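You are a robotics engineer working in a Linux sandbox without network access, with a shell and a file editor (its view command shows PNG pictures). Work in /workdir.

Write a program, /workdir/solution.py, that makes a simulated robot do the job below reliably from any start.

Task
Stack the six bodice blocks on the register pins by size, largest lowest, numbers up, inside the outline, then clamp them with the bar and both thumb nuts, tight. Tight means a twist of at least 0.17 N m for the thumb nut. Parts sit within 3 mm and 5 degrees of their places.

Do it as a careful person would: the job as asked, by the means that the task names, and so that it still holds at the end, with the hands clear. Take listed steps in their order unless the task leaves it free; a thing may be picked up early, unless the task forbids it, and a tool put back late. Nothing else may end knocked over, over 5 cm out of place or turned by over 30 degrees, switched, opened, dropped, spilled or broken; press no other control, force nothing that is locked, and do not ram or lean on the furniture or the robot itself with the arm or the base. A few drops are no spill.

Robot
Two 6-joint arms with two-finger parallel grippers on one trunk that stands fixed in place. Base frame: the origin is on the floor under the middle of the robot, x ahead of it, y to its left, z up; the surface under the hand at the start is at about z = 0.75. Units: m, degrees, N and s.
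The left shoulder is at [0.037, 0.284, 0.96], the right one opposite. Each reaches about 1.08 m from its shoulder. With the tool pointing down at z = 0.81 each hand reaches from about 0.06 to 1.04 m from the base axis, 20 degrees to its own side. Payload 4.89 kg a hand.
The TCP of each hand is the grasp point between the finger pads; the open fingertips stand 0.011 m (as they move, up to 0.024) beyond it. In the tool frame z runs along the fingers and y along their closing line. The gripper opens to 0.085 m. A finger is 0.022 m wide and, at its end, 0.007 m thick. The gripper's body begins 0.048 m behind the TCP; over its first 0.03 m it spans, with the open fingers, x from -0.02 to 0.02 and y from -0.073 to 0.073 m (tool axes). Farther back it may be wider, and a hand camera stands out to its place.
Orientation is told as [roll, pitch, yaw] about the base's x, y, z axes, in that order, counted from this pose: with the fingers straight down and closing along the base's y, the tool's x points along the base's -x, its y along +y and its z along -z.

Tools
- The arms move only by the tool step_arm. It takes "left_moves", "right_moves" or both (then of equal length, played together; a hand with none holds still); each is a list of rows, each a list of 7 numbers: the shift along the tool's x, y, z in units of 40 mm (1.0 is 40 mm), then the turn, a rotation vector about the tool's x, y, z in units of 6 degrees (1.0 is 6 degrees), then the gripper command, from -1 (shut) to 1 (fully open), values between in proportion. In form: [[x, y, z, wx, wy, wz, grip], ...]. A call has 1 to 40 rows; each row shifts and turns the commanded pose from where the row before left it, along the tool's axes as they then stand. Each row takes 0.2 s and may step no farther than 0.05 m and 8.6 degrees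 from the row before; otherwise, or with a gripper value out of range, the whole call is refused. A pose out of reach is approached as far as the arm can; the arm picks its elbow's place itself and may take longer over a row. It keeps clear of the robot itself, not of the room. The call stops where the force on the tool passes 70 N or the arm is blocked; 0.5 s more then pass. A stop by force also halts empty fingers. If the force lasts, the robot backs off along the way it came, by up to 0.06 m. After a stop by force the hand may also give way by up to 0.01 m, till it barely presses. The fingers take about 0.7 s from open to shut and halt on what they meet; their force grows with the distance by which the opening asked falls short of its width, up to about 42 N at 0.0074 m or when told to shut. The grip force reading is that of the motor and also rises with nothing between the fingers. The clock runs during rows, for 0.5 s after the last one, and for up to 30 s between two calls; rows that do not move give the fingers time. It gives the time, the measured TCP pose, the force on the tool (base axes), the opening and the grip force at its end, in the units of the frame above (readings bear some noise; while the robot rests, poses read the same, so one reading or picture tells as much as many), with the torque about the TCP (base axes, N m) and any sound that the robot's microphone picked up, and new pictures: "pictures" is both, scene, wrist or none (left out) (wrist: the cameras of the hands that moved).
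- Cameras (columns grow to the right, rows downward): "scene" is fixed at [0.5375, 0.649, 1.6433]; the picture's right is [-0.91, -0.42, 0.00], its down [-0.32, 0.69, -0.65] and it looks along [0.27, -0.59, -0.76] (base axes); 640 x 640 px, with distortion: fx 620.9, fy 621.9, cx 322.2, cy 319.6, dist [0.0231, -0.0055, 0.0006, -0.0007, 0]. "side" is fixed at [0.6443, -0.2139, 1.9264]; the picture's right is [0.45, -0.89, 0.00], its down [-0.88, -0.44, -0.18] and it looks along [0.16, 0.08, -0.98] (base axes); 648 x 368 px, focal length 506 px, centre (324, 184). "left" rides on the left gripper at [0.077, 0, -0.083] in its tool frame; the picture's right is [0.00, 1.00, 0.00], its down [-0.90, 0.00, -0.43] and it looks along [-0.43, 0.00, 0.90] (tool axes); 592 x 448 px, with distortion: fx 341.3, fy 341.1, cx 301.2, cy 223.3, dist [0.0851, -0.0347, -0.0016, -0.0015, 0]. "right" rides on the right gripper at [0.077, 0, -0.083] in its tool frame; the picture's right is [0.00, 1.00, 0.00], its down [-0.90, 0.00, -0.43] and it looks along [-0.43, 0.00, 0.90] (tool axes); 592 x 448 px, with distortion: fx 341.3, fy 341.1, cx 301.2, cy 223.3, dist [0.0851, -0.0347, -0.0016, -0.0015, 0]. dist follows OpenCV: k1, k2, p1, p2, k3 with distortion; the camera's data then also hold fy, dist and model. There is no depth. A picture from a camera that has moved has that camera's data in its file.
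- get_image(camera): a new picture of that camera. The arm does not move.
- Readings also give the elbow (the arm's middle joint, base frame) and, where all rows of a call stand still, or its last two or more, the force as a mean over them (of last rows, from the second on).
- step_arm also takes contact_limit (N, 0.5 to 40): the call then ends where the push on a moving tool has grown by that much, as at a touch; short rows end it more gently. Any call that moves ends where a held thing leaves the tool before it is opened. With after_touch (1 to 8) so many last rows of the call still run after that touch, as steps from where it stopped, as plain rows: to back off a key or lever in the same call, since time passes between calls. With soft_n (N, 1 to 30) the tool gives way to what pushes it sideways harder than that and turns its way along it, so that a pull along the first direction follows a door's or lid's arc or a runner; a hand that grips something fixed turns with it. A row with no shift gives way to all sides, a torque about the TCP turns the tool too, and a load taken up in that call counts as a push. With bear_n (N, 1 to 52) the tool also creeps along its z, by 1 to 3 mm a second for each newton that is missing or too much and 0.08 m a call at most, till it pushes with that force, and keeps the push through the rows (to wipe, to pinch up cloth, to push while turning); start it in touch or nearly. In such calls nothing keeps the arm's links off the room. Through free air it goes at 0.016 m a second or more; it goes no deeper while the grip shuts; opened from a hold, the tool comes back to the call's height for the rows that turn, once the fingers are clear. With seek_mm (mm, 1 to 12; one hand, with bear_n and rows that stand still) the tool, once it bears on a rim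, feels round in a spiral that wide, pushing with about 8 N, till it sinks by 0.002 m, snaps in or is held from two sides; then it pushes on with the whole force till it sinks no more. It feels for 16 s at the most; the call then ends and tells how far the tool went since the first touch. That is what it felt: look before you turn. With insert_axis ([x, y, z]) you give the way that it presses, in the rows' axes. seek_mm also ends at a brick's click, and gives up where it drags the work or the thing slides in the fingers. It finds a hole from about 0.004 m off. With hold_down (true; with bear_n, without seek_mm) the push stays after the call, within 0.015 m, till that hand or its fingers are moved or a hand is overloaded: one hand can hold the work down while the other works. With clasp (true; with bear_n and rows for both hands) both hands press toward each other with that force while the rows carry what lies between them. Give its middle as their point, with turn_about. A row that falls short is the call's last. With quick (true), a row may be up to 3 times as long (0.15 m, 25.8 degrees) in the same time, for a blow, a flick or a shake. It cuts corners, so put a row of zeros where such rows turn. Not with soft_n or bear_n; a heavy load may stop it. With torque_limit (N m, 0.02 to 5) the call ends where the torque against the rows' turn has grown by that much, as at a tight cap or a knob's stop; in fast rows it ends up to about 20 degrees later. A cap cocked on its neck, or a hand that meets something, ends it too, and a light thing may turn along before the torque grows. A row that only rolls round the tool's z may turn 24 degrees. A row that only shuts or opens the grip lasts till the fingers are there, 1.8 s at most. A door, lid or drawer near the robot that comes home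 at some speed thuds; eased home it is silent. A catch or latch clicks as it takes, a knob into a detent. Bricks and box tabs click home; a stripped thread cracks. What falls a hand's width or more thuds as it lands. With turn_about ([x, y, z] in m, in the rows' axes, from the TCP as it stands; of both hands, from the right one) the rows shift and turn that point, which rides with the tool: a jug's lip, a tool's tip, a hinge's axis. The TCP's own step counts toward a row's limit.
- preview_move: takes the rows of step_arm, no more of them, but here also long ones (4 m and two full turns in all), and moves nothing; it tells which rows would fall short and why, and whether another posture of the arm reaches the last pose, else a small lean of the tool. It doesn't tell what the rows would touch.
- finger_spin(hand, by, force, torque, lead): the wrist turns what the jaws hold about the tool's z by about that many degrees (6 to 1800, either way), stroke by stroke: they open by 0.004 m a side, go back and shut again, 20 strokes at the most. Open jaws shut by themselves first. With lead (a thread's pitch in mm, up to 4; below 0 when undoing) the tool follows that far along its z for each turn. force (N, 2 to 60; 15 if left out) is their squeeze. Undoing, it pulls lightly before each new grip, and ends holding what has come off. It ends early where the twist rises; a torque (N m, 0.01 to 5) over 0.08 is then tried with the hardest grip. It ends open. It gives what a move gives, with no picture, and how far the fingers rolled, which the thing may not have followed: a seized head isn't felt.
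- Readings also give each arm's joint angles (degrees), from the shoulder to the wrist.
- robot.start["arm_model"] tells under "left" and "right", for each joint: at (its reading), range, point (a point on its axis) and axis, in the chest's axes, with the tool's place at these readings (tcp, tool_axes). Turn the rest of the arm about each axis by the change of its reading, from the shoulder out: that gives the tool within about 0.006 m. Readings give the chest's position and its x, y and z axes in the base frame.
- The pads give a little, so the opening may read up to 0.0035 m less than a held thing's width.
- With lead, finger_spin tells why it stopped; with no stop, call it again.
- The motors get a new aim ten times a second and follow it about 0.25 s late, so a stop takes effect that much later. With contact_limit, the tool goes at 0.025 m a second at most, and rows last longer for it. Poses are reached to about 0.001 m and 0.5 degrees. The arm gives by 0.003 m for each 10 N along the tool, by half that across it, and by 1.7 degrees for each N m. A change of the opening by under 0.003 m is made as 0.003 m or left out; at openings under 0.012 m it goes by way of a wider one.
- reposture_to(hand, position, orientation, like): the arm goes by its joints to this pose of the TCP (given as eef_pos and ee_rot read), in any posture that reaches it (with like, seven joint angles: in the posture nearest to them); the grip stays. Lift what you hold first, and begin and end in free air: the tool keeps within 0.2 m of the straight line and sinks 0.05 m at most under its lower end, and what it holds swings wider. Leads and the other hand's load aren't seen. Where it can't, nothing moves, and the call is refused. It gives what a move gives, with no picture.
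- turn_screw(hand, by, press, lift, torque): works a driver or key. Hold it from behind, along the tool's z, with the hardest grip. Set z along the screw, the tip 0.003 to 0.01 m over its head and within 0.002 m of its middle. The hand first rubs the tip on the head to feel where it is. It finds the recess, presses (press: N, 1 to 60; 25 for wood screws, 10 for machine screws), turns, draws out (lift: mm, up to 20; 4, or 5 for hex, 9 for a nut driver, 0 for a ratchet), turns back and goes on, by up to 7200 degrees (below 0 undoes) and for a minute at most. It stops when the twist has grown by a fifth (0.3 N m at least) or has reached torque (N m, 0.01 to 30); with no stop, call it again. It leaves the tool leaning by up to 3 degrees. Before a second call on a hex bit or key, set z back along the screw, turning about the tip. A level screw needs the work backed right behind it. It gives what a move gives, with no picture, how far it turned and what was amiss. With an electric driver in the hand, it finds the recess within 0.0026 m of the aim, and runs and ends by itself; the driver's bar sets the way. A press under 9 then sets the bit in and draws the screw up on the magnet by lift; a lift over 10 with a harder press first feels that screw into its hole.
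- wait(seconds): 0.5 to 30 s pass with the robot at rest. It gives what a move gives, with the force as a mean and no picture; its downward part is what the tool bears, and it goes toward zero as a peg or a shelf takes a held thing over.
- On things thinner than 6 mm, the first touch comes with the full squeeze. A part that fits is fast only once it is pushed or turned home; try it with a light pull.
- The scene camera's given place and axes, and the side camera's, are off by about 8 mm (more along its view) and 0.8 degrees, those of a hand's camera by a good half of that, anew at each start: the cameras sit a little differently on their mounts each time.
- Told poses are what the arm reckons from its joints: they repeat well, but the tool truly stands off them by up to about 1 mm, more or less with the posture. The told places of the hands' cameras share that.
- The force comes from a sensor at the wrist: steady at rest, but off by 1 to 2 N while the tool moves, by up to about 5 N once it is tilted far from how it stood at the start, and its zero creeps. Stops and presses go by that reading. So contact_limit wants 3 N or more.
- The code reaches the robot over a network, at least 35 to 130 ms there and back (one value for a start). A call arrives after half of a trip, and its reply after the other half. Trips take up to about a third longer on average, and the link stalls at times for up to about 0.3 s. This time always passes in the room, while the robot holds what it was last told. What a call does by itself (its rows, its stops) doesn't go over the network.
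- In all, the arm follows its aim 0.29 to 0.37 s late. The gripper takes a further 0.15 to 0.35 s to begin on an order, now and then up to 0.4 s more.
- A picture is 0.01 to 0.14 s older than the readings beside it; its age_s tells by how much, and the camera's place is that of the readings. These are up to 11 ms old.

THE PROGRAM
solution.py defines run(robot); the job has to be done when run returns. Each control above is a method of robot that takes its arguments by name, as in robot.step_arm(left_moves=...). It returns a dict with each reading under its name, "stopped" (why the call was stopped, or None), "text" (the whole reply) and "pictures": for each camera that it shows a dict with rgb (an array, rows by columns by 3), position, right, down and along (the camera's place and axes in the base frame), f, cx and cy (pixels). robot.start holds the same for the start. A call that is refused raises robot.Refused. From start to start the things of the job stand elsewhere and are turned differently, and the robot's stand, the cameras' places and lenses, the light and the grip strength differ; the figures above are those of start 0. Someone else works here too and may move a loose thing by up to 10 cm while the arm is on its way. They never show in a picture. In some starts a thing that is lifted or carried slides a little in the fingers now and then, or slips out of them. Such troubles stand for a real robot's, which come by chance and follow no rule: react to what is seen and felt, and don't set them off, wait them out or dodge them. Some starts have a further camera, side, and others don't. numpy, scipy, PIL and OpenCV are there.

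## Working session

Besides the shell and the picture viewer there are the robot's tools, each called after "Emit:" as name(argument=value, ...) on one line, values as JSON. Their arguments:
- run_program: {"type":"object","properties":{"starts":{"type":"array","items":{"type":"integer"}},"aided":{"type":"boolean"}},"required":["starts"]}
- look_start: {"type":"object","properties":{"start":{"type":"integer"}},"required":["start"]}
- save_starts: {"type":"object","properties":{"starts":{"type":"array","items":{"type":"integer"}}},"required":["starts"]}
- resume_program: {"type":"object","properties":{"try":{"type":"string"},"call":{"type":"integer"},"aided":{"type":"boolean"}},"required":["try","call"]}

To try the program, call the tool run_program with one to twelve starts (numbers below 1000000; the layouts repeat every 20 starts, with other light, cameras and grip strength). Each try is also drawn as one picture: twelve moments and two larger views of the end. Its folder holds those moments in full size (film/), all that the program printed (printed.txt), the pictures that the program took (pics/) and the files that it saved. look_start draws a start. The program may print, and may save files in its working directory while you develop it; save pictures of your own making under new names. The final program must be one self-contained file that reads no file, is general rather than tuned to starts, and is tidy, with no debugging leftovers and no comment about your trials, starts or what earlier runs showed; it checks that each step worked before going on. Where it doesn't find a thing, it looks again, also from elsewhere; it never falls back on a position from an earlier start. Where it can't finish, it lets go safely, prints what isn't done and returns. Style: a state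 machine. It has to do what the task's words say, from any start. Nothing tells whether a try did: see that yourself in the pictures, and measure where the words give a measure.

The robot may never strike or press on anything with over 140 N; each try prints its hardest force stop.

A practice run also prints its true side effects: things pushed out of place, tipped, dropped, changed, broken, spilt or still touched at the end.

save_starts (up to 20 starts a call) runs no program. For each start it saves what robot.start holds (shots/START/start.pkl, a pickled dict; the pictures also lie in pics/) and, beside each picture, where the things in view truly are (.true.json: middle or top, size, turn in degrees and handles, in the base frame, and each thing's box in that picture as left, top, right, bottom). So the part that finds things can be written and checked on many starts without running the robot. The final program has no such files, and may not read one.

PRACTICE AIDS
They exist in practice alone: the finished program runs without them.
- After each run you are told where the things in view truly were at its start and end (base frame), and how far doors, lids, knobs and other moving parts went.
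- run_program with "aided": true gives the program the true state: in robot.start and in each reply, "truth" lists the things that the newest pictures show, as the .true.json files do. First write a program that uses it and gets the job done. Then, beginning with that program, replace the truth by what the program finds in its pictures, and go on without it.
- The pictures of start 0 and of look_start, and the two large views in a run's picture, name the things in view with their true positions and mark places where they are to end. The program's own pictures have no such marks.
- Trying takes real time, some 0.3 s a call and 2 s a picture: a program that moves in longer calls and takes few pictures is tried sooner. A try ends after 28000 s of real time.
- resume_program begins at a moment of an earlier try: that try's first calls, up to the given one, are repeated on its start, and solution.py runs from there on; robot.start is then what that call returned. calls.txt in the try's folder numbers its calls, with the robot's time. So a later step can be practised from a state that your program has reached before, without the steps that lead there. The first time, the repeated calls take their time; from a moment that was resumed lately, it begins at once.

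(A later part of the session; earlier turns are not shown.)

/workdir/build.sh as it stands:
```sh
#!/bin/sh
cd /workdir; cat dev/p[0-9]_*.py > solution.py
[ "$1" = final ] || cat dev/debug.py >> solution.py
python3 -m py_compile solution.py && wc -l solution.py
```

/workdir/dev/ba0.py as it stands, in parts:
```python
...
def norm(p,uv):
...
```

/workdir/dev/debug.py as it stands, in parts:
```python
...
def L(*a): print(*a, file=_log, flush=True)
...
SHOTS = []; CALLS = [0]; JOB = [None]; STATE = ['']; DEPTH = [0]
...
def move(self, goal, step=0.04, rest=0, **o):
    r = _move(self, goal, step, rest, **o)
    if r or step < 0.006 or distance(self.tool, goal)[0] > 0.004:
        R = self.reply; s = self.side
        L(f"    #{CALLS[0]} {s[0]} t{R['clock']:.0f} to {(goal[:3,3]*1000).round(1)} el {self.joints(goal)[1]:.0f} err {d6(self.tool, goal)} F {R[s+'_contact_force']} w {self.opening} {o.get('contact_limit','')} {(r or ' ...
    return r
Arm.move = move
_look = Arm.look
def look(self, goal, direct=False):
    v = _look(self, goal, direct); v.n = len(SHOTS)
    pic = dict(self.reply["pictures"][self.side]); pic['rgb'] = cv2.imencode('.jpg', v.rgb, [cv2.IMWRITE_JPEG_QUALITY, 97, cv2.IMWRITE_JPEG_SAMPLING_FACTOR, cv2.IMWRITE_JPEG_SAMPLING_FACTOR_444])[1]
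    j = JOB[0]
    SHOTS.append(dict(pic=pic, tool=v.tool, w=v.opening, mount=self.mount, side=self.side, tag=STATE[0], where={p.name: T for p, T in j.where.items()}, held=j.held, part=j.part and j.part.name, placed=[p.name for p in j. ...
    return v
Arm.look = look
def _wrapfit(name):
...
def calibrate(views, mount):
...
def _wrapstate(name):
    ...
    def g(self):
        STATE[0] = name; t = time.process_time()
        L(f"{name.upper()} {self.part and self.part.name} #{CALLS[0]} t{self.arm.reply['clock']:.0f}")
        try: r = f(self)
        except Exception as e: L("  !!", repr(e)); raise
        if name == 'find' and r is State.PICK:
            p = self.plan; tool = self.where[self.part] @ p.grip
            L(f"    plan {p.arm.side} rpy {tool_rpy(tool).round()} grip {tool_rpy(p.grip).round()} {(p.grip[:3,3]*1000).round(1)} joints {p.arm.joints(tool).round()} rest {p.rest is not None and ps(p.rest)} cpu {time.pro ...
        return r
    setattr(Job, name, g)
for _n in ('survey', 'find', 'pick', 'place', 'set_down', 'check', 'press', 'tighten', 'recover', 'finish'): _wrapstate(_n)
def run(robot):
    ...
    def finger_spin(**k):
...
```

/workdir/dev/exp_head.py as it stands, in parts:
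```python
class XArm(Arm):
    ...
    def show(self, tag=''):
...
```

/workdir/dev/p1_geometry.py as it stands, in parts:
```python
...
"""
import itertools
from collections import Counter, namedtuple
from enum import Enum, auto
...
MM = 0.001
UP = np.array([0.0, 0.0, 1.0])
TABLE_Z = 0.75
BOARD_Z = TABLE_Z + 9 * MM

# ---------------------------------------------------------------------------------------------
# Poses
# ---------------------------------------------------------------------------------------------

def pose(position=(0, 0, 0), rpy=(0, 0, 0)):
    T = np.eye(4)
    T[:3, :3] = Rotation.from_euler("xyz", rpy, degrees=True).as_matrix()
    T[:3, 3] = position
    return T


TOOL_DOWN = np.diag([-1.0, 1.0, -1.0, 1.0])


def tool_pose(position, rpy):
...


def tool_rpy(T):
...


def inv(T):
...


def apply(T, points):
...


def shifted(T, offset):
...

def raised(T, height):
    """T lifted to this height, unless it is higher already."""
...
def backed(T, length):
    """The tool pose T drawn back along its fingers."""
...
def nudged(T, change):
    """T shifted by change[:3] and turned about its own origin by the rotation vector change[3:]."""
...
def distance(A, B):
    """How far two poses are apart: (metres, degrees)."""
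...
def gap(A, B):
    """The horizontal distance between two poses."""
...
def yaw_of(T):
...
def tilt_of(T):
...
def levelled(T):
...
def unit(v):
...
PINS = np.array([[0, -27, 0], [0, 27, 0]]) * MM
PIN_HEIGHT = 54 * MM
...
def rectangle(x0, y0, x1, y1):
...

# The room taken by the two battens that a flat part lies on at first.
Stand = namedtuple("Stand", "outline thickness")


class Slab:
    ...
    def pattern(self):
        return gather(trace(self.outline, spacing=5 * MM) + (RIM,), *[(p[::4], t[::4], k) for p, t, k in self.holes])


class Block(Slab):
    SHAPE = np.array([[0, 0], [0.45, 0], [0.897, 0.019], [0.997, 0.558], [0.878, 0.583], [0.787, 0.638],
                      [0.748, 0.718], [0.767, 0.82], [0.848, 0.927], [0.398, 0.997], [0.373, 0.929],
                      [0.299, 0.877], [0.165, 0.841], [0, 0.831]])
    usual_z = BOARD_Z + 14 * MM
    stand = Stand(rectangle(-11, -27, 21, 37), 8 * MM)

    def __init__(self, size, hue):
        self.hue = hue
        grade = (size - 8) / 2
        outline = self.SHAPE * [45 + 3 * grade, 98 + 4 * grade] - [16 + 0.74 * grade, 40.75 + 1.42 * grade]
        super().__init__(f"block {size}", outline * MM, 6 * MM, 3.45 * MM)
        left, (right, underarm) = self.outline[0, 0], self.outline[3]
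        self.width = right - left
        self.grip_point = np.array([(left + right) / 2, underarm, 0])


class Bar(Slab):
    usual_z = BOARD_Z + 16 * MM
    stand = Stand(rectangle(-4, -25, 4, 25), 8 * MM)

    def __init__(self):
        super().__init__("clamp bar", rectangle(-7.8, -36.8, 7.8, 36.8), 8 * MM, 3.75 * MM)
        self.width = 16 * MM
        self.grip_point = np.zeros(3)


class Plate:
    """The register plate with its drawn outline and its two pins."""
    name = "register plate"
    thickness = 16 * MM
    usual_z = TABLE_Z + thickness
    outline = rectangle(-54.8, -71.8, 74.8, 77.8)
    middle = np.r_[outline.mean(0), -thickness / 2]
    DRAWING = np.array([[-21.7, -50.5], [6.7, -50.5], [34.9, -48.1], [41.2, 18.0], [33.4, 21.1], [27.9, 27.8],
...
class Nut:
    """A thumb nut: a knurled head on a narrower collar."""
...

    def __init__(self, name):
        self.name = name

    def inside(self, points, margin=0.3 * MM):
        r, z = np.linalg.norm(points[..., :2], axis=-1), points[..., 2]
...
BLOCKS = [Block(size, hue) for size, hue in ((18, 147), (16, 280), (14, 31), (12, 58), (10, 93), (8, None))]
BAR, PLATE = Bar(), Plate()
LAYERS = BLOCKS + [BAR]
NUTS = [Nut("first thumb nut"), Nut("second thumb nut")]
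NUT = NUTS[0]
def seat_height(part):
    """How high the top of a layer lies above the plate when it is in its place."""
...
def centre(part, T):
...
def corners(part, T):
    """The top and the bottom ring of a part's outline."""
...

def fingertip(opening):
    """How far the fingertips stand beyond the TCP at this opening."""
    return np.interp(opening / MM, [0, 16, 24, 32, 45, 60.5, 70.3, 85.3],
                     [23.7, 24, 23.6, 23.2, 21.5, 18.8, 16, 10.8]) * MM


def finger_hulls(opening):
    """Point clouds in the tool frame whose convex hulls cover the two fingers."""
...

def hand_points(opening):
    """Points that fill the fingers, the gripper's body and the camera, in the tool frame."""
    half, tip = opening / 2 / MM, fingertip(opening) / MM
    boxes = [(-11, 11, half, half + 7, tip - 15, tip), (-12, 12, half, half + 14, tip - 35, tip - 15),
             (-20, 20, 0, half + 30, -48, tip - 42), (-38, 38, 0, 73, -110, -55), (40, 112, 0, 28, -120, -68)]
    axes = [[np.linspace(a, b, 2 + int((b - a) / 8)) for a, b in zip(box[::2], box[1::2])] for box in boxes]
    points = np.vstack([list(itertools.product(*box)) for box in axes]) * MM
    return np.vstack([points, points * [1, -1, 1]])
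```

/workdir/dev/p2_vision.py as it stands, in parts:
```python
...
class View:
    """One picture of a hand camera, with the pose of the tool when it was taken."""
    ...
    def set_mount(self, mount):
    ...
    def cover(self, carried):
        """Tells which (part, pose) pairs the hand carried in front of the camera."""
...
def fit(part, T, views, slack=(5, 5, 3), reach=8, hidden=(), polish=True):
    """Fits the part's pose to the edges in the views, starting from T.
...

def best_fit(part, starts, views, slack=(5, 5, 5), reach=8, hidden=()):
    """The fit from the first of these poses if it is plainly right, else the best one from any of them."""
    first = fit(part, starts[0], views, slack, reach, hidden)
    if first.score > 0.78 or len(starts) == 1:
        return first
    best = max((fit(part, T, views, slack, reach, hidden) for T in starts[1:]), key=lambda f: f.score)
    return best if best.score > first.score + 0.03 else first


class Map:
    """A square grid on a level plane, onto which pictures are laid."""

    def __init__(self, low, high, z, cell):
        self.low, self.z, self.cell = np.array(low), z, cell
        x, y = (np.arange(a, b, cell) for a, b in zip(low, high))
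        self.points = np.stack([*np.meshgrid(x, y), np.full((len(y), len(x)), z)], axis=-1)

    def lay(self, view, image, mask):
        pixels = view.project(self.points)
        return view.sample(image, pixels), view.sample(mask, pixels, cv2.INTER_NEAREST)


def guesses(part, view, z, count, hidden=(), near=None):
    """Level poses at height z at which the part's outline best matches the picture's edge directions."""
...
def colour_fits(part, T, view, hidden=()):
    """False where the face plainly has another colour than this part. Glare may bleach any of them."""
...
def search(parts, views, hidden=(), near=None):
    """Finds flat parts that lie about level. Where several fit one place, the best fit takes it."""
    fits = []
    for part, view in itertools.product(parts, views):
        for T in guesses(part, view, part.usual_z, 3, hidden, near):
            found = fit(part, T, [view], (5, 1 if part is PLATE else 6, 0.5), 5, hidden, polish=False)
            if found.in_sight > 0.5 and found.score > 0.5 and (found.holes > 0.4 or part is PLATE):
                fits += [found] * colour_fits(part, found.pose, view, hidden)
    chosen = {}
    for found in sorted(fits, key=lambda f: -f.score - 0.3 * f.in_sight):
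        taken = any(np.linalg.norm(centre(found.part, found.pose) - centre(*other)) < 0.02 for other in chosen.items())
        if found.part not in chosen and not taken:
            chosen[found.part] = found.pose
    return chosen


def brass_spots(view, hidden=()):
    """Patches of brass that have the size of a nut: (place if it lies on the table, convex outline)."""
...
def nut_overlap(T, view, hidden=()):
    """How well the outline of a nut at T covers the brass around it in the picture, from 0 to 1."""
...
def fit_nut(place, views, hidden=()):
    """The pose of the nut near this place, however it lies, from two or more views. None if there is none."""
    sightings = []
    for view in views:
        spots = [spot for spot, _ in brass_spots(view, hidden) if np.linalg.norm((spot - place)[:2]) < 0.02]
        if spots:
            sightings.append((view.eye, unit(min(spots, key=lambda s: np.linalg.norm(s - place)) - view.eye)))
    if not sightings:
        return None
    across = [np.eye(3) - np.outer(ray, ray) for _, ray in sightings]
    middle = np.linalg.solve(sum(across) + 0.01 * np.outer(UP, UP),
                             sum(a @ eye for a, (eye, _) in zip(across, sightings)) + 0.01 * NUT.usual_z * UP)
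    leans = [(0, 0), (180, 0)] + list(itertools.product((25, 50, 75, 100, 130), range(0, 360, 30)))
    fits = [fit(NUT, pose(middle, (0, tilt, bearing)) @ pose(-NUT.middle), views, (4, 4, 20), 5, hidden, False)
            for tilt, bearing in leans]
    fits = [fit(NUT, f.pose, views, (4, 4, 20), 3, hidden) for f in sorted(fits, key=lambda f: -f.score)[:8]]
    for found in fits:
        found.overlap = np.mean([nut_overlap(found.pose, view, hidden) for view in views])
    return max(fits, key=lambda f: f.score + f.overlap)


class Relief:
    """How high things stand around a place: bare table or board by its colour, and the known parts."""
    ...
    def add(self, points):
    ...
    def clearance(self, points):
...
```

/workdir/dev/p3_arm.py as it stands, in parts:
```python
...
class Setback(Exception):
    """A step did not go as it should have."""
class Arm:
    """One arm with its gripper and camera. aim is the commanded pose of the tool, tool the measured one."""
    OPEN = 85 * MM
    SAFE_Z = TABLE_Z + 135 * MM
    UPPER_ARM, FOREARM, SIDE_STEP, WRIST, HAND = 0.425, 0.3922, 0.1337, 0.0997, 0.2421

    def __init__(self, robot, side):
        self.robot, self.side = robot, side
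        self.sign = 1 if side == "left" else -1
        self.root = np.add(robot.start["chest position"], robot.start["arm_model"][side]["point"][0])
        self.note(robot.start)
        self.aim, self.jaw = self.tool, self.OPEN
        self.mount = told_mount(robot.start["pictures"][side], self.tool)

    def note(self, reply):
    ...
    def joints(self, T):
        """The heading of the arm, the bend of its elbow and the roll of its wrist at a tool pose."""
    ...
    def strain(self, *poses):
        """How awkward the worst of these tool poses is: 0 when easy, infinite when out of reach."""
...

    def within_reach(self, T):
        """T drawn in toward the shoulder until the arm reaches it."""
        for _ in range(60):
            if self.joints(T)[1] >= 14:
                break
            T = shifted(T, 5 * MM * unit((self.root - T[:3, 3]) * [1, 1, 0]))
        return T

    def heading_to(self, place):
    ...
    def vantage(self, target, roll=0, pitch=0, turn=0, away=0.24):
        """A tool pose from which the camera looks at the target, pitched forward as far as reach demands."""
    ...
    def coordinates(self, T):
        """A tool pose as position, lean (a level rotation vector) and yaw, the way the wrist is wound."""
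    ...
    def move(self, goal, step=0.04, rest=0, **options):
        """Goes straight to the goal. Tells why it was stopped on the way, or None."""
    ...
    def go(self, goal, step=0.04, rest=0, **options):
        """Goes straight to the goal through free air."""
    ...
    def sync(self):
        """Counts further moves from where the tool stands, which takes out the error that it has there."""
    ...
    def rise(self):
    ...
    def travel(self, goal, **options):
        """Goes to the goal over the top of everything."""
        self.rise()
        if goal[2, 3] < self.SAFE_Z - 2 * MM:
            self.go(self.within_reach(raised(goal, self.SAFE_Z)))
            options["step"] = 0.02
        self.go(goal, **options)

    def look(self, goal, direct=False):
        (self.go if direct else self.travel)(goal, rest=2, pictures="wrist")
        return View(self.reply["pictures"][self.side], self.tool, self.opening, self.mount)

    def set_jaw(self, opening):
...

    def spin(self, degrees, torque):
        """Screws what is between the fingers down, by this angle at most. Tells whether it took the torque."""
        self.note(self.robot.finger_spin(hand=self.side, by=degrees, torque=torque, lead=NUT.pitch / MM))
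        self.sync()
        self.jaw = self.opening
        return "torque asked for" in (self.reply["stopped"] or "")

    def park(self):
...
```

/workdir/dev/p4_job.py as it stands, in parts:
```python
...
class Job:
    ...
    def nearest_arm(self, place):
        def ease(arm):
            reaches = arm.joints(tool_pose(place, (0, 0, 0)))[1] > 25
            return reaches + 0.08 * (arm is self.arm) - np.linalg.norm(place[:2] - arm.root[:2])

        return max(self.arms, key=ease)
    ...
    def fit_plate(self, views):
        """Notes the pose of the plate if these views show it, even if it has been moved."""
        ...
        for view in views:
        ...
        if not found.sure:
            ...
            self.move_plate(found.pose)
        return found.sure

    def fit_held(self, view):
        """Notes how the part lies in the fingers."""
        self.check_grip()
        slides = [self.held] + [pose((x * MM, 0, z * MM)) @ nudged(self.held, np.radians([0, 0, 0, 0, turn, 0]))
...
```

View /workdir/v/a.png

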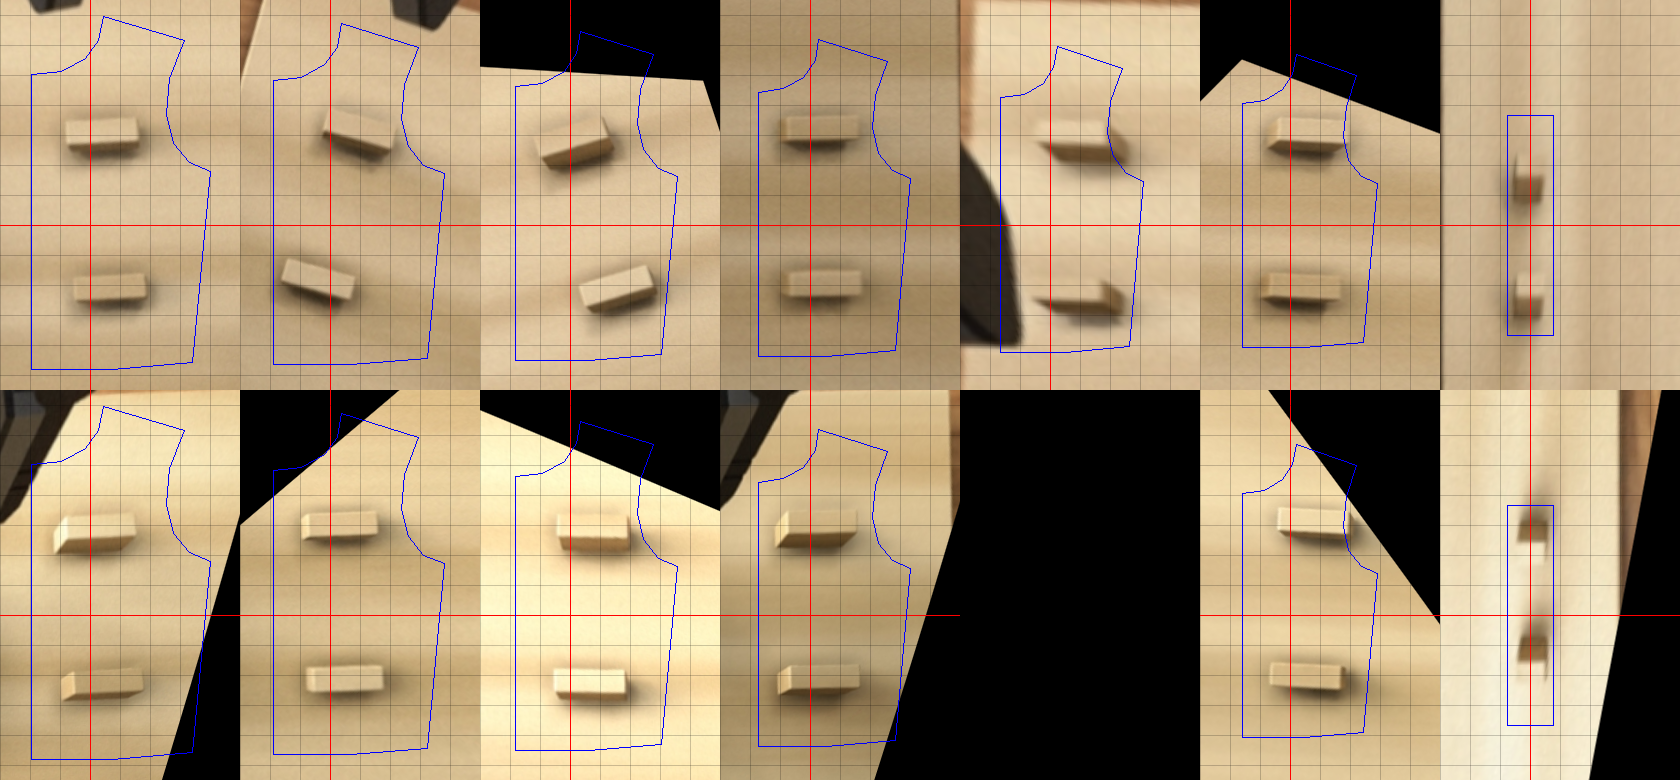

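```bash
cd /workdir && cp -r dev dev_v1 && python3 - <<'EOF'
p='dev/p1_geometry.py'; s=open(p).read()
s=s.replace("import itertools\n","import functools\nimport itertools\n")
# hand section moves in front of the parts
a=s.index('def fingertip(opening):'); hand=s[a:]; s=s[:a].rstrip()+"\n"
hand=hand.replace("\n\n\n\ndef hand_points","\n\n\ndef hand_points").rstrip()+'''


def opening_for(width):
    return min(width + 14 * MM, FULL_OPENING)


@functools.lru_cache(maxsize=None)
def hand_room(width):
    """The room that the hand takes as it shuts on, or lets go of, something of this width."""
    return np.vstack([hand_points(opening_for(width)), hand_points(width)])


def lean_of(tools):
    """By what angle tool poses are off pointing straight down."""
    return np.degrees(np.arccos(np.clip(-tools[..., 2, 2], -1, 1)))
'''
head='''# ---------------------------------------------------------------------------------------------
# The hand
# ---------------------------------------------------------------------------------------------

FULL_OPENING = 85 * MM
HALF_PAD = 11 * MM
CAMERA_PLACE = np.array([77, 0, -83]) * MM

# A way to hold a part: how awkward it is, the tool's pose in the part's frame, and the width held.
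Grip = namedtuple("Grip", "cost tool width")


'''
m='# ---------------------------------------------------------------------------------------------\n# The parts.'
s=s.replace(m,head+hand+"\n\n"+m)
s=s.replace('''# The room taken by the two battens that a flat part lies on at first.
Stand = namedtuple("Stand", "outline thickness")
''','''# The room taken by one of the battens that a flat part lies on at first.
Batten = namedtuple("Batten", "outline thickness", defaults=[8 * MM])
''')
s=s.replace('''*[(p[::4], t[::4], k) for p, t, k in self.holes])
''','''*[(p[::4], t[::4], k) for p, t, k in self.holes])

    def grips(self):
        """Grips across the width. The pads reach 3 mm past the underside, or fall short of that."""
        choices = itertools.product((90, -90), range(-24, 25, 4), (0, -7, 7, -14, 14), self.slides, (0, 2, 4, 5, 6))
        for turn, pitch, roll, slide, short in choices:
            deepest = self.thickness + (3 - short) * MM
            depth = deepest - HALF_PAD * abs(np.sin(np.radians(pitch)))
            if depth > 2.5 * MM or (abs(slide) > 11 and deepest > 4.5 * MM):
                point = self.grip_point + [0, slide * MM, -depth - self.width / 2 * abs(np.sin(np.radians(roll)))]
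                tool = backed(tool_pose(point, (roll, pitch, turn)), fingertip(self.width))
                yield Grip(abs(pitch) + 2 * abs(roll) + abs(slide) + short ** 2, tool, self.width)
''')
s=s.replace('''    stand = Stand(rectangle(-11, -27, 21, 37), 8 * MM)
''','''    battens = [Batten(rectangle(-9, -27, 20, -15)), Batten(rectangle(-9, 25, 20, 37))]
    slides = (0, 6, -6, -14, -22, -30, -38)
''')
s=s.replace('''    stand = Stand(rectangle(-4, -25, 4, 25), 8 * MM)
''','''    battens = [Batten(rectangle(-5, -26, 5, -12)), Batten(rectangle(-5, 12, 5, 26))]
    slides = (0, 6, -6)
''')
s=s.replace('''        self.grip_point = np.zeros(3)
''','''        self.grip_point = np.zeros(3)

    def grips(self):
        """Also grips by the ends, with which a bar on its side can be turned."""
        yield from super().grips()
        length = 74 * MM
        for turn, pitch, beyond in itertools.product((0, 180), range(-135, 136, 15), (6, 3, 0, -3)):
            tool = backed(tool_pose(self.middle, (0, pitch, turn)), fingertip(length) - beyond * MM)
            yield Grip(40 + abs(pitch) / 3 - 3 * beyond, tool, length)
''')
s=s.replace('''    def __init__(self, name):
        self.name = name

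    def inside''','''    def __init__(self, name, pin):
        self.name, self.pin = name, pin

    def grips(self):
        """Grips on the head from all sides. One that shows the camera only its face hides how it leans."""
        head = np.linspace(0, -self.head, 10)[:, None] * UP
        turns = [pose(rpy=(0, 0, turn)) for turn in range(0, 360, 15)]
        for pitch, aside, beyond in itertools.product(np.arange(-180, 180, 7.5), (0, -4, 4, -8, 8), (6, 4.5, 3, 1.5)):
            tool = tool_pose(self.middle, (0, pitch, 0)) @ pose((aside * MM, 0, beyond * MM - fingertip(self.width)))
            x, _, z = apply(inv(tool), head).T
            missed = np.sum((abs(x) > HALF_PAD - 1.5 * MM) | (z > fingertip(self.width) - 0.5 * MM))
            slant = np.degrees(np.arccos(abs(unit(apply(tool, CAMERA_PLACE))[2])))
            cost = min(abs(pitch), 50) ** 2 / 60 + 2 * missed + abs(aside) + beyond / 2 + 2 * max(0, 28 - slant)
            if missed <= 5:
                yield from (Grip(cost, turn @ tool, self.width) for turn in turns)

    def inside''')
s=s.replace('''[Nut("first thumb nut"), Nut("second thumb nut")]''','''[Nut("first thumb nut", 0), Nut("second thumb nut", 1)]''')
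open(p,'w').write(s)

p='dev/p2_vision.py'; s=open(p).read()
a=s.index('def best_fit('); b=s.index('class Map:')
s=s[:a]+'''def best_fit(part, starts, views, slack=(5, 5, 5), reach=8, hidden=()):
    """The fit from the first of these poses, unless one from another is plainly better."""
    def merit(found):
        return found.score - 0.003 * tilt_of(inv(starts[0]) @ found.pose) ** 0.9

    first = fit(part, starts[0], views, slack, reach, hidden)
    if first.score > 0.78 or len(starts) == 1:
        return first
    best = max((fit(part, T, views, slack, reach, hidden) for T in starts[1:]), key=merit)
    return best if merit(best) > merit(first) + 0.03 else first


'''+s[b:]
s=s.replace("    return found\n\n\n\ndef colour_fits","    return found\n\n\ndef colour_fits")
s=s.replace('''    for found in fits:
        found.overlap = np.mean([nut_overlap(found.pose, view, hidden) for view in views])
    return max(fits, key=lambda f: f.score + f.overlap)''','''    return max(fits, key=lambda f: f.score + np.mean([nut_overlap(f.pose, view, hidden) for view in views]))''')
s=s.replace("(found.holes > 0.4 or part is PLATE)","(found.holes > 0.3 or part is PLATE)")
open(p,'w').write(s)

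p='dev/p3_arm.py'; s=open(p).read()
s=s.replace("    OPEN = 85 * MM\n","").replace("self.OPEN","FULL_OPENING")
s=s.replace('''    def look(self, goal, direct=False):
        (self.go if direct else self.travel)(goal, rest=2, pictures="wrist")
        return View(self.reply["pictures"][self.side], self.tool, self.opening, self.mount)
''','''    def view(self):
        return View(self.reply["pictures"][self.side], self.tool, self.opening, self.mount)

    def look(self, goal):
        self.travel(goal, rest=2, pictures="wrist")
        return self.view()
''')
s=s.replace('''            options["step"] = 0.02
''','''            options.update(step=0.01, contact_limit=10)
''')
s=s.replace('''    def spin(self, degrees, torque):
        """Screws what is between the fingers down, by this angle at most. Tells whether it took the torque."""
        self.note(self.robot.finger_spin(hand=self.side, by=degrees, torque=torque, lead=NUT.pitch / MM))''','''    def spin(self, degrees, torque, lead):
        """Screws what is between the fingers down, by this angle at most. Tells whether it took the torque."""
        self.note(self.robot.finger_spin(hand=self.side, by=degrees, torque=torque, lead=lead / MM))''')
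s=s.replace('''    def within_reach(self, T):''','''    def can_work_at(self, T):
        return lean_of(T) < self.MAX_LEAN and self.strain(T, backed(T, 0.035)) < np.inf

    def within_reach(self, T):''')
s=s.replace("    SAFE_Z = TABLE_Z + 135 * MM\n","    SAFE_Z = TABLE_Z + 135 * MM\n    MAX_LEAN = 52\n")
open(p,'w').write(s)
EOF
rm dev/p4_job.py
cat > dev/p4_scene.py <<'EOF'


# ---------------------------------------------------------------------------------------------
# Knowing
# ---------------------------------------------------------------------------------------------

class Scene:
    """Where the parts are, where the flat ones lay at first, and which are in their places."""

    def __init__(self):
        self.where, self.homes, self.placed = {}, {}, []

    def seat(self, part):
        """Where a part belongs in the end."""
        if part in LAYERS:
            return self.where[PLATE] @ pose(seat_height(part) * UP)
        return self.where[PLATE] @ pose(PINS[part.pin] + (seat_height(BAR) + part.thickness) * UP)

    def berth(self, part):
        """Where the hand lets go of a part: a layer in its seat, a nut on the start of its thread."""
        if part in LAYERS:
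            return self.seat(part)
        return self.where[PLATE] @ pose(PINS[part.pin] + (PIN_HEIGHT - part.entry + part.thickness) * UP)

    def above_pins(self, part, T, by=6 * MM):
        return raised(T, self.where[PLATE][2, 3] + PIN_HEIGHT + part.thickness + by)

    def height_on_pins(self, part, T):
        """How far above its seat a part at T is. None if it is not on its pins at all."""
        seat = self.seat(part)
        holes, pins = (apply(P, PINS if part in LAYERS else [[0, 0, 0]]) for P in (T, seat))
        turns = (pins, pins[::-1]) if part is BAR else (pins,)
        astray = min(np.linalg.norm((holes - pins)[:, :2], axis=1).max() for pins in turns)
        sunk = holes[:, 2].max() < self.above_pins(part, seat, -2 * MM)[2, 3]
        return holes[:, 2].max() - seat[2, 3] if astray < 3 * MM and sunk and tilt_of(T) < 15 else None

    def things(self, *but):
        return [(part, T) for part, T in self.where.items() if part not in but]

    def battens(self):
        return [(batten, shifted(home, -part.thickness * UP))
                for part, home in self.homes.items() for batten in part.battens]

    def loose(self, parts):
        return [part for part in parts if part not in self.placed]

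    def move_plate(self, T):
        """Notes the plate's pose; what is on it goes along."""
        shift = T @ inv(self.where.get(PLATE, T))
        self.where[PLATE] = T
        for part in self.placed:
            self.where[part] = shift @ self.where[part]

    def note_parts(self, views):
        """Notes the plate and all loose parts that these views of the table show."""
        found = search([PLATE] + self.loose(LAYERS), views)
        if PLATE in found:
            self.move_plate(found.pop(PLATE))
        self.where.update(found)
        for part, T in found.items():
            self.homes.setdefault(part, pose([*T[:2, 3], part.usual_z], (0, 0, yaw_of(T))))
        others = self.things(PLATE, *self.loose(NUTS))
        spots = np.array([spot for view in views for spot, _ in brass_spots(view, others)])
        for nut in self.loose(NUTS):
            if len(spots):
                near = np.linalg.norm(spots[:, None] - spots, axis=2) < 0.018
                crowd = near[np.argmax(near.sum(axis=1))]
                self.where[nut] = pose(np.median(spots[crowd], axis=0) - nut.middle)
                spots = spots[~crowd]

    def note_plate(self, views, taken=()):
        """Notes the plate's pose, even if it has been moved. taken are the parts that may be on its pins."""
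        on_pins = [*self.placed, *taken]
        model = Plate(bool(on_pins), [nut.pin for nut in NUTS if nut not in on_pins])
        last = levelled(self.where[PLATE])
        found = fit(model, last, views, (5, 2, 0.02))
        if not found.sure:
            guess = search([PLATE], views, near=last[:3, 3]).get(PLATE, last)
            found = fit(model, levelled(guess), views, (5, 2, 0.02))
        if found.sure:
            self.move_plate(found.pose)
        return found.sure

    def recognise(self, part, views):
        """Notes a loose part's pose, however it lies, if these views show it near its last place."""
        found = (self.find_nut if part in NUTS else self.find_layer)(part, views)
        if found:
            self.where[part] = found.pose
        return bool(found)

    def find_nut(self, nut, views):
        others = self.things(PLATE, *self.loose(NUTS))
        spots = [spot for view in views for spot, _ in brass_spots(view, others)]
        if not spots:
            return None
        found = fit_nut(min(spots, key=lambda s: np.linalg.norm(s - centre(nut, self.where[nut]))), views, others)
        return found if found and found.support > 0.45 else None

    def find_layer(self, part, views):
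        def right(found):
            return found.sure and found.score > 0.58 and all(colour_fits(part, found.pose, view) for view in views)

        last = self.where[part]
        found = fit(part, last, views, (5, 5, 5))
        if right(found):
            return found
        starts = [T for view in views for T in guesses(part, view, part.usual_z, 2, near=last[:3, 3])]
        starts = sorted((fit(part, T, views, (8, 8, 10), polish=False) for T in starts), key=lambda f: -f.score)
        for start in [f for f in starts if colour_fits(part, f.pose, views[0])][:3]:
            tips = itertools.product((-20, 0, 20), (-90, -45, 0, 45, 90) if part is BAR else (-20, 0, 20))
            tipped = [levelled(start.pose) @ pose(part.middle, (*tip, 0)) @ pose(-part.middle) for tip in tips]
            found = best_fit(part, [start.pose] + tipped, views, (8, 8, 10))
            if right(found):
                return found
        return None


# ---------------------------------------------------------------------------------------------
# Planning
# ---------------------------------------------------------------------------------------------

# rest is where to set the part down for a better grip, or None if it can go straight to the pins.
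Plan = namedtuple("Plan", "arm grip rest")


@functools.lru_cache(maxsize=None)
def grip_table(part):
    """A part's grips, with their costs and tool poses as arrays."""
    grips = list(part.grips())
    return grips, np.array([grip.cost for grip in grips]), np.array([grip.tool for grip in grips])


class Planner:
    """Chooses how to take one part and how to bring it to the pins."""

    def __init__(self, scene, part, arms):
        """arms lists the working arm first."""
        self.scene, self.part, self.arms = scene, part, arms
        self.stack = Relief(scene.where[PLATE][:3, 3], scene.things(part))

    def docking(self, arm, grip):
        """The easiest way onto the pins with this grip: (cost, the part's turn in its berth)."""
        part, berth, options = self.part, self.scene.berth(self.part), []
        if lean_of(grip.tool) < arm.MAX_LEAN:
            for angle in range(0, 360, 15) if part in NUTS else (0, 180) if part is BAR else (0,):
                turn = pose(rpy=(0, 0, angle))
                hover = self.scene.above_pins(part, berth @ turn)
                options.append((arm.strain(berth @ turn @ grip.tool, hover @ grip.tool), angle, turn))
        for cost, _, turn in sorted(options):
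            hand = apply(berth @ turn @ grip.tool, hand_room(grip.width))
            if cost < np.inf and (part in LAYERS or self.stack.clearance(hand) > 2 * MM):
                return cost, turn
        return np.inf, None

    def takes(self, T, relief=None, rest=None):
        """Unobstructed grips on the part at T, the best first, with their costs. With a rest, only those
        with which it can be put down there. Without a relief, only plain ones."""
        grips, costs, tools = grip_table(self.part)
        usable = costs < (np.inf if relief else 25 if self.part in LAYERS else 50)
        for place in (T,) if rest is None else (T, rest):
            leans = lean_of(place @ tools)
            camera_low = np.maximum(0, -(place @ tools)[:, 2, 0])
            usable &= leans < Arm.MAX_LEAN
            costs = costs + leans ** 2 / 60 + 10 * camera_low
        for i in sorted(np.flatnonzero(usable), key=lambda i: costs[i]):
            if not relief or relief.clearance(apply(T @ tools[i], hand_room(grips[i].width))) > 0.6 * MM:
                yield costs[i], grips[i]

    def direct(self, T, relief=None):
        """The best plan that brings the part from T straight to the pins, or None."""
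        least, best = np.inf, None
        for cost, grip in self.takes(T, relief):
            if cost >= least:
                break
            tool = T @ grip.tool
            for change, arm in enumerate(self.arms):
                total = cost + 2 * change + arm.strain(tool, backed(tool, 0.035))
                total += self.docking(arm, grip)[0] if total < least else 0
                if total < least:
                    least, best = total, Plan(arm, grip, None)
        return best

    def rests(self):
        """Poses in which the part can be set down: a layer on free battens, a nut on the board between them."""
        part, scene = self.part, self.scene
        if part in LAYERS:
            homes = [(layer, scene.homes[layer]) for layer in [part] + scene.placed if layer in scene.homes]
            return [home @ pose(layer.middle * [1, 1, 0], (0, 0, turn)) @ pose(-part.middle * [1, 1, 0])
                    for layer, home in homes for turn in (0, 18, -18, 180, 162, 198)]
        middles = [centre(block, scene.homes[block]) for block in BLOCKS if block in scene.homes]
        spots = [(a + b) / 2 for a, b in itertools.combinations(middles, 2) if 0.08 < np.linalg.norm(a - b) < 0.11]
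        spots = [s for s in spots if all(np.linalg.norm(s - T[:3, 3]) > 0.07 for _, T in scene.things(part))]
        spots.sort(key=lambda spot: np.linalg.norm(spot - scene.where[part][:3, 3]))
        return [pose([*spot[:2], BOARD_Z + height], (0, tilt, turn)) @ pose(-part.middle)
                for tilt, height in ((0, part.thickness - part.head / 2), (90, part.width / 2))
                for spot in spots for turn in range(0, 360, 30)]

    def by_rest(self, T, relief):
        """A plan that sets the part down where it can be taken to the pins from, or None."""
        for rest in self.rests():
            plans = (Plan(arm, grip, rest) for _, grip in itertools.islice(self.takes(T, relief, rest), 60)
                     for arm in self.arms if arm.can_work_at(T @ grip.tool) and arm.can_work_at(rest @ grip.tool))
            plan = next(plans, None)
            if plan and self.direct(rest):
                return plan
        return None
EOF
cat > dev/p5_job.py <<'EOF'


# ---------------------------------------------------------------------------------------------
# The job
# ---------------------------------------------------------------------------------------------

class State(Enum):
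    SURVEY = auto()
    CHOOSE = auto()
    FIND = auto()
    PICK = auto()
    ALIGN = auto()
    INSERT = auto()
    SET_DOWN = auto()
    CHECK = auto()
    PRESS = auto()
    TIGHTEN = auto()
    RECOVER = auto()
    FINISH = auto()
    END = auto()


MAX_TRIES = 12                  # of one state for one part
MAX_ALIGNS = 4                  # with one hold on a part
SEATED = 2.5 * MM
SNUG_TORQUE, PROOF_TORQUE, FIRM_TORQUE = 0.12, 0.19, 0.29


class Job:
    """The state machine. Each state is the method of the same name and gives the next state."""

    def __init__(self, robot):
        self.robot = robot
        self.arms = [Arm(robot, side) for side in ("left", "right")]
        self.scene = Scene()
        self.tries, self.proofs = Counter(), Counter()
        self.part = self.planner = self.plan = None
        self.held = self.turn = None    # the part's pose in the tool's frame, and its turn in its berth
        self.aligns = 0
        self.bumps = []                 # where the fingers met something on their way to the part

    def run(self):
        state = State.SURVEY
        while state is not State.END:
            self.tries[self.part, state] += 1
            if self.tries[self.part, state] > MAX_TRIES:
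                state = State.FINISH
            try:
                state = getattr(self, state.name.lower())()
            except (Setback, self.robot.Refused) as trouble:
                print(f"{state.name.lower()}: {trouble}")
                state = State.END if state is State.FINISH else State.RECOVER
        undone = [f"the {part.name} is not in place" for part in self.scene.loose(LAYERS + NUTS)]
        undone += [f"the {nut.name} is not tight" for nut in NUTS if not self.proofs[nut]]
        print("Not done: " + "; ".join(undone) if undone else "Done: the stack is clamped and both nuts are tight.")

    # Helpers ---------------------------------------------------------------------------------

    @property
    def arm(self):
        return self.arms[0]

    def take_turn(self, arm):
        """Makes this arm the working one, with the other out of its way."""
        if arm is not self.arm:
            self.arm.park()
            self.arms.reverse()
        arm.rise()
        return arm

    def nearest_arm(self, place):
        def ease(arm):
            reaches = arm.joints(tool_pose(place, (0, 0, 0)))[1] > 25
            return reaches + 0.08 * (arm is self.arm) - np.linalg.norm(place[:2] - arm.root[:2])

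        return max(self.arms, key=ease)

    def sweep(self, arm):
        """Pictures of this arm's half of the table."""
        self.take_turn(arm).set_jaw(FULL_OPENING)
        spots = [(0.62, 0.5), (0.62, 0.32), (0.62, 0.14), (0.84, 0.14), (0.84, 0.32), (0.84, 0.5)]
        if arm.sign < 0:
            spots = [(x, 0.18 - y) for x, y in spots]
        return [arm.look(arm.vantage(np.array([x, y, BOARD_Z]), pitch=12, away=0.32)) for x, y in spots]

    def close_views(self, place, angles, away):
        """Pictures of a place from both sides, and with the tool at these further angles."""
        arm = self.take_turn(self.nearest_arm(place))
        arm.set_jaw(FULL_OPENING)
        return [arm.look(arm.vantage(place, *angle, away)) for angle in [(-22, 5, 0), (22, 5, 0), *angles]]

    def holding(self):
        return self.held is not None and abs(self.arm.opening - self.plan.grip.width) < 6 * MM

    def check_hold(self):
        if not self.holding():
            raise Setback(f"the {self.part.name} is not in the fingers")

    def see_held(self, view):
        """Notes how the part lies in the fingers, in which it may have slid."""
        self.check_hold()
        slides = [pose((x * MM, 0, z * MM)) @ nudged(self.held, np.radians([0, 0, 0, 0, turn, 0]))
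                  for x in (-10, -5, 0, 5, 10) for z in (-3, 3) for turn in (-20, -10, 0, 10, 20)]
        view.cover([])
        found = best_fit(self.part, [view.tool @ held for held in [self.held] + slides], [view], (3, 3, 8))
        if found.support > 0.45:
            self.held = inv(view.tool) @ found.pose
        return found.support > 0.45

    def see_plate(self, views):
        """Notes the plate's pose from pictures taken with the part in the fingers."""
        for view in views:
            view.cover([(self.part, view.tool @ self.held)])
        return self.scene.note_plate(views)

    def see_on_pins(self):
        """Looks at the part on the pins. Gives its height above its seat, or None if it is not there."""
        part, scene = self.part, self.scene
        views = self.close_views(scene.berth(part)[:3, 3], [(0, -5, 110), (0, -5, -110)] * (part in NUTS), 0.19)
        if not scene.note_plate(views, [part]):
            scene.note_parts([view for arm in list(self.arms) for view in self.sweep(arm)])
            raise Setback("the register plate is not to be seen")
        seat = scene.seat(part)
        rises = np.arange(0, scene.above_pins(part, seat, 0)[2, 3] - seat[2, 3], 3 * MM)
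        found = best_fit(part, [shifted(seat, rise * UP) for rise in rises], views, (2, 3, 4), 5)
        if found.score < 0.45:
            return None
        scene.where[part] = found.pose
        return scene.height_on_pins(part, found.pose)

    def let_go(self):
        arm = self.arm
        self.scene.where[self.part] = arm.tool @ self.held
        self.held = None
        arm.set_jaw(opening_for(self.plan.grip.width))
        arm.go(backed(arm.aim, 0.015), step=5 * MM)
        arm.rise()

    # The states ------------------------------------------------------------------------------

    def survey(self):
        """Calibrates both hand cameras and finds the parts."""
        angles = [(0, 22, 60), (0, 0, 120), (0, -15, 55), (20, 0, 0), (0, 22, -60), (0, 0, -120), (-20, -5, -20)]
        seen = []
        for arm in self.arms[::-1]:
            level = self.sweep(arm)
            middle = np.array([0.74, 0.09 + 0.2 * arm.sign, BOARD_Z])
            turned = [arm.look(arm.vantage(middle, *angle, away=0.25)) for angle in angles]
            mount = calibrate(level + turned, arm.mount)
            if mount is None:
                raise Setback(f"the {arm.side} camera could not be calibrated")
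            arm.mount = mount
            for view in level:
                view.set_mount(mount)
            seen += level
        self.scene.note_parts(seen)
        if PLATE not in self.scene.where:
            raise Setback("the register plate is not to be seen")
        return State.CHOOSE

    def choose(self):
        """Takes up the next thing to be done."""
        for self.part in LAYERS + NUTS:
            if self.part not in self.scene.placed:
                return State.FIND
            if self.part in NUTS and not self.proofs[self.part]:
                return State.TIGHTEN
        # Drawing down the second nut may have eased the first.
        self.part = NUTS[0]
        return State.TIGHTEN if self.proofs[self.part] < 2 else State.FINISH

    def find(self):
        """Looks at the part from close by, and over the whole table if it is gone, and plans the grip."""
        part, scene = self.part, self.scene
        angles = [(0, -5, 110), (0, -5, -110)] if part in NUTS else [(0, -18, 0)]
        views = self.close_views(centre(part, scene.where[part]), angles, 0.24) if part in scene.where else []
        if not (views and scene.recognise(part, views)):
            scene.note_parts([view for arm in list(self.arms) for view in self.sweep(arm)])
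            return State.FIND
        T = scene.where[part]
        if scene.height_on_pins(part, T) is not None and self.tries[part, State.CHECK] < 3:
            return State.CHECK
        ground = np.clip(np.vstack(corners(part, T))[:, 2].min(), TABLE_Z, BOARD_Z)
        relief = Relief(T[:3, 3], scene.things(part) + scene.battens(), views, ground, [(part, T)])
        for bump in self.bumps:
            relief.add(bump)
        self.planner = Planner(scene, part, self.arms)
        self.plan = self.planner.direct(T, relief) or self.planner.by_rest(T, relief)
        if not self.plan:
            self.bumps = []
            raise Setback(f"there is no way to take the {part.name}")
        return State.PICK

    def pick(self):
        """Takes a last look at the part, grips it and lifts it."""
        part, where, (arm, grip, rest) = self.part, self.scene.where, self.plan
        self.take_turn(arm).set_jaw(opening_for(grip.width))
        tool = where[part] @ grip.tool
        views = [arm.look(arm.within_reach(backed(tool, 0.08)))]
        arm.go(backed(tool, 0.03), step=0.01, rest=2, contact_limit=8, pictures="wrist")
        found = fit(part, where[part], views + [arm.view()], (2, 1.5, 1), 5)
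        if not found.sure:
            return State.FIND
        where[part] = found.pose
        tool = found.pose @ grip.tool
        arm.sync()
        arm.go(backed(tool, 0.018), step=0.01)
        if arm.move(tool, step=3 * MM, contact_limit=5):
            if distance(arm.tool, tool)[0] > 3.5 * MM:
                self.bumps += [apply(arm.tool, hull[:4]) for hull in finger_hulls(arm.opening)[:2]]
                raise Setback(f"the fingers met something beside the {part.name}")
            arm.go(backed(arm.tool, 1 * MM))
        arm.set_jaw(0)
        self.held, self.aligns, self.bumps = inv(arm.tool) @ found.pose, 0, []
        self.check_hold()
        arm.rise()
        self.check_hold()
        return State.ALIGN if rest is None else State.SET_DOWN

    def align(self):
        """Measures the plate and the part in the fingers, and brings the part just over the pins."""
        part, arm, scene = self.part, self.arm, self.scene
        self.aligns += 1
        self.turn = self.planner.docking(arm, self.plan.grip._replace(tool=inv(self.held)))[1]
        if self.turn is None or self.aligns > MAX_ALIGNS:
            return State.SET_DOWN
        berth = scene.berth(part) @ self.turn
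        over = raised(berth @ inv(self.held), arm.SAFE_Z)
        over = tool_pose(over[:3, 3], (0, 0, arm.coordinates(over)[5]))
        views = [arm.look(arm.within_reach(over @ pose((-0.02, side, 0)))) for side in (-0.07, 0.07)]
        if not self.see_held(views[-1]):
            return State.SET_DOWN
        if not self.see_plate(views):
            scene.note_parts(views + [arm.look(arm.vantage(berth[:3, 3], roll, away=0.36)) for roll in (-15, 15)])
            return State.ALIGN
        last_held = self.held
        hover = scene.above_pins(part, scene.berth(part) @ self.turn) @ inv(self.held)
        if gap(scene.berth(part), berth) > 0.02 or arm.strain(hover) == np.inf:
            return State.ALIGN
        view = arm.look(hover)
        steady = self.see_held(view) and self.see_plate(views + [view]) and gap(self.held, last_held) < 5 * MM
        return State.INSERT if steady else State.ALIGN

    def insert(self):
        """Lowers the part onto the pins, feeling for whether they enter it, and lets go."""
        part, arm, scene = self.part, self.arm, self.scene
        berth = scene.berth(part) @ self.turn

        def tool_at(above):
            return shifted(scene.above_pins(part, berth, 0), above * MM * UP) @ inv(self.held)

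        arm.sync()
        arm.go(tool_at(4), step=5 * MM, rest=1)
        miss = (arm.tool @ self.held - berth)[:3, 3] * [1, 1, 0]
        if np.linalg.norm(miss) > 0.5 * MM:
            arm.aim = shifted(arm.aim, 0.7 * miss)
            arm.go(tool_at(3), step=5 * MM, rest=1)
        arm.move(tool_at(-5), step=1 * MM, contact_limit=10 if part in NUTS else 4)
        self.check_hold()
        if arm.tool[2, 3] > tool_at(-2.5)[2, 3]:
            arm.go(tool_at(6), step=5 * MM)
            self.aligns += 1
            return State.ALIGN
        if part in LAYERS:
            home = berth @ inv(self.held)
            tips = apply(home, hand_points(self.plan.grip.width))[:, 2].min()
            self.slide_to(shifted(home, UP * max(0, berth[2, 3] - part.thickness - tips)))
        self.let_go()
        return State.CHECK

    def slide_to(self, home):
        """Lowers a layer along the pins, easing it sideways where it catches on the shoulder of a thread."""
        for aside in np.array([(0, 0, 0), (0, 0.6, 0), (0, -0.6, 0), (0.6, 0, 0), (-0.6, 0, 0)]) * MM:
            self.arm.move(shifted(home, aside), step=3 * MM, contact_limit=16)
            if self.arm.tool[2, 3] - home[2, 3] < 3 * MM:
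                return
            self.arm.move(raised(shifted(home, -aside), self.arm.tool[2, 3] + 1 * MM))

    def set_down(self):
        """Puts the part in the fingers down on a free spot, to be taken anew."""
        arm = self.arm
        rests = [self.plan.rest] * (self.plan.rest is not None) + self.planner.rests() + [self.scene.where[self.part]]
        for rest in rests:
            tool = rest @ inv(self.held)
            if arm.can_work_at(tool):
                arm.travel(arm.within_reach(shifted(tool, 0.025 * UP)))
                arm.move(shifted(tool, -0.012 * UP), step=2 * MM, contact_limit=4)
                self.let_go()
                return State.FIND
        raise Setback(f"there is no place to put the {self.part.name} down")

    def check(self):
        """Sees whether the part sits where the hand should have left it."""
        height = self.see_on_pins()
        if height is None:
            return State.FIND
        if self.part in LAYERS and height > SEATED:
            return State.PRESS if self.tries[self.part, State.PRESS] < 4 else State.FIND
        self.scene.placed.append(self.part)
        return State.CHOOSE

    def press(self):
        """Pushes a layer that hangs on the pins down, with shut fingers between the pins."""
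        arm, seat = self.arm, self.scene.seat(self.part)
        tools = [backed(seat @ tool_pose((0, 0, 0), (0, pitch, turn)), fingertip(0))
                 for pitch in (0, -10, 10) for turn in (90, -90)]
        tool = next((T for T in tools if arm.strain(T, shifted(T, 0.05 * UP)) < np.inf), None)
        if tool is None:
            return State.FIND
        arm.set_jaw(0)
        arm.travel(raised(tool, self.scene.where[PLATE][2, 3] + PIN_HEIGHT + fingertip(0) + 0.012))
        arm.move(tool, step=3 * MM, contact_limit=12)
        arm.rise()
        return State.CHECK

    def tighten(self):
        """Spins the nut down, draws it firm, and proves that it takes the torque and sits on the bar."""
        nut, scene = self.part, self.scene
        top = scene.where[nut][:3, 3]
        arm = self.take_turn(self.nearest_arm(top))
        arm.set_jaw(opening_for(nut.width))
        tool = backed(tool_pose(top - 9 * MM * UP, (0, 0, arm.heading_to(top))), fingertip(nut.width))
        arm.travel(backed(tool, 0.022), rest=1)
        arm.sync()
        proven = False
        if not arm.move(tool, step=3 * MM, contact_limit=5):
            if any(arm.spin(1000, SNUG_TORQUE, nut.pitch) for _ in range(4)):
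                # A weak grip slips before the firm torque, but each stroke still draws the nut on.
                proven = arm.spin(900, FIRM_TORQUE, nut.pitch / 100) or arm.spin(600, PROOF_TORQUE, nut.pitch / 100)
        arm.rise()
        height = self.see_on_pins()
        if height is None:
            scene.placed.remove(nut)
        elif proven and height < 1.5 * MM:
            self.proofs[nut] += 1
        return State.CHOOSE

    def recover(self):
        """Gets the hand free after a setback and takes up the work again."""
        arm, part = self.arm, self.part
        if self.holding():
            arm.rise()
            return State.ALIGN
        if self.held is not None:
            self.scene.where[part] = levelled(arm.tool @ self.held)
            self.scene.where[part][2, 3] = part.usual_z
            self.held = None
        arm.rise()
        return State.CHOOSE if PLATE in self.scene.where else State.SURVEY

    def finish(self):
        """Lets go of anything held and clears the hands."""
        if self.holding():
            self.set_down()
        self.arm.park()
        return State.END


def run(robot):
    Job(robot).run()
EOF
python3 - <<'EOF'
p='/workdir/dev/debug.py'; s=open(p).read()
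s=s.replace('''_look = Arm.look
def look(self, goal, direct=False):
    v = _look(self, goal, direct); v.n = len(SHOTS)''','''_look = Arm.view
def look(self):
    v = _look(self); v.n = len(SHOTS)''').replace("Arm.look = look","Arm.view = look")
s=s.replace("j.where.items()","j.scene.where.items()").replace("for p in j.placed","for p in j.scene.placed")
s=s.replace("tool = self.where[self.part] @ p.grip","tool = self.scene.where[self.part] @ p.grip.tool").replace("tool_rpy(p.grip)","tool_rpy(p.grip.tool)").replace("p.grip[:3,3]","p.grip.tool[:3,3]")
s=s.replace("'place', 'set_down'","'align', 'insert', 'set_down'")
s=s.replace("w {self.opening} {o.get","w {self.opening} g {R[s+'_grip_force']} {o.get")
s=s.replace('''{(r or '')[:110]}''','''{(r or '')[11:75]}''')
s=s.replace('''        return r
    setattr(Job, name, g)''','''        if time.process_time() - t > 8: L(f"    cpu {time.process_time()-t:.1f}")
        return r
    setattr(Job, name, g)''')
open(p,'w').write(s)
EOF
./build.sh
```

```text
1543 solution.py
```

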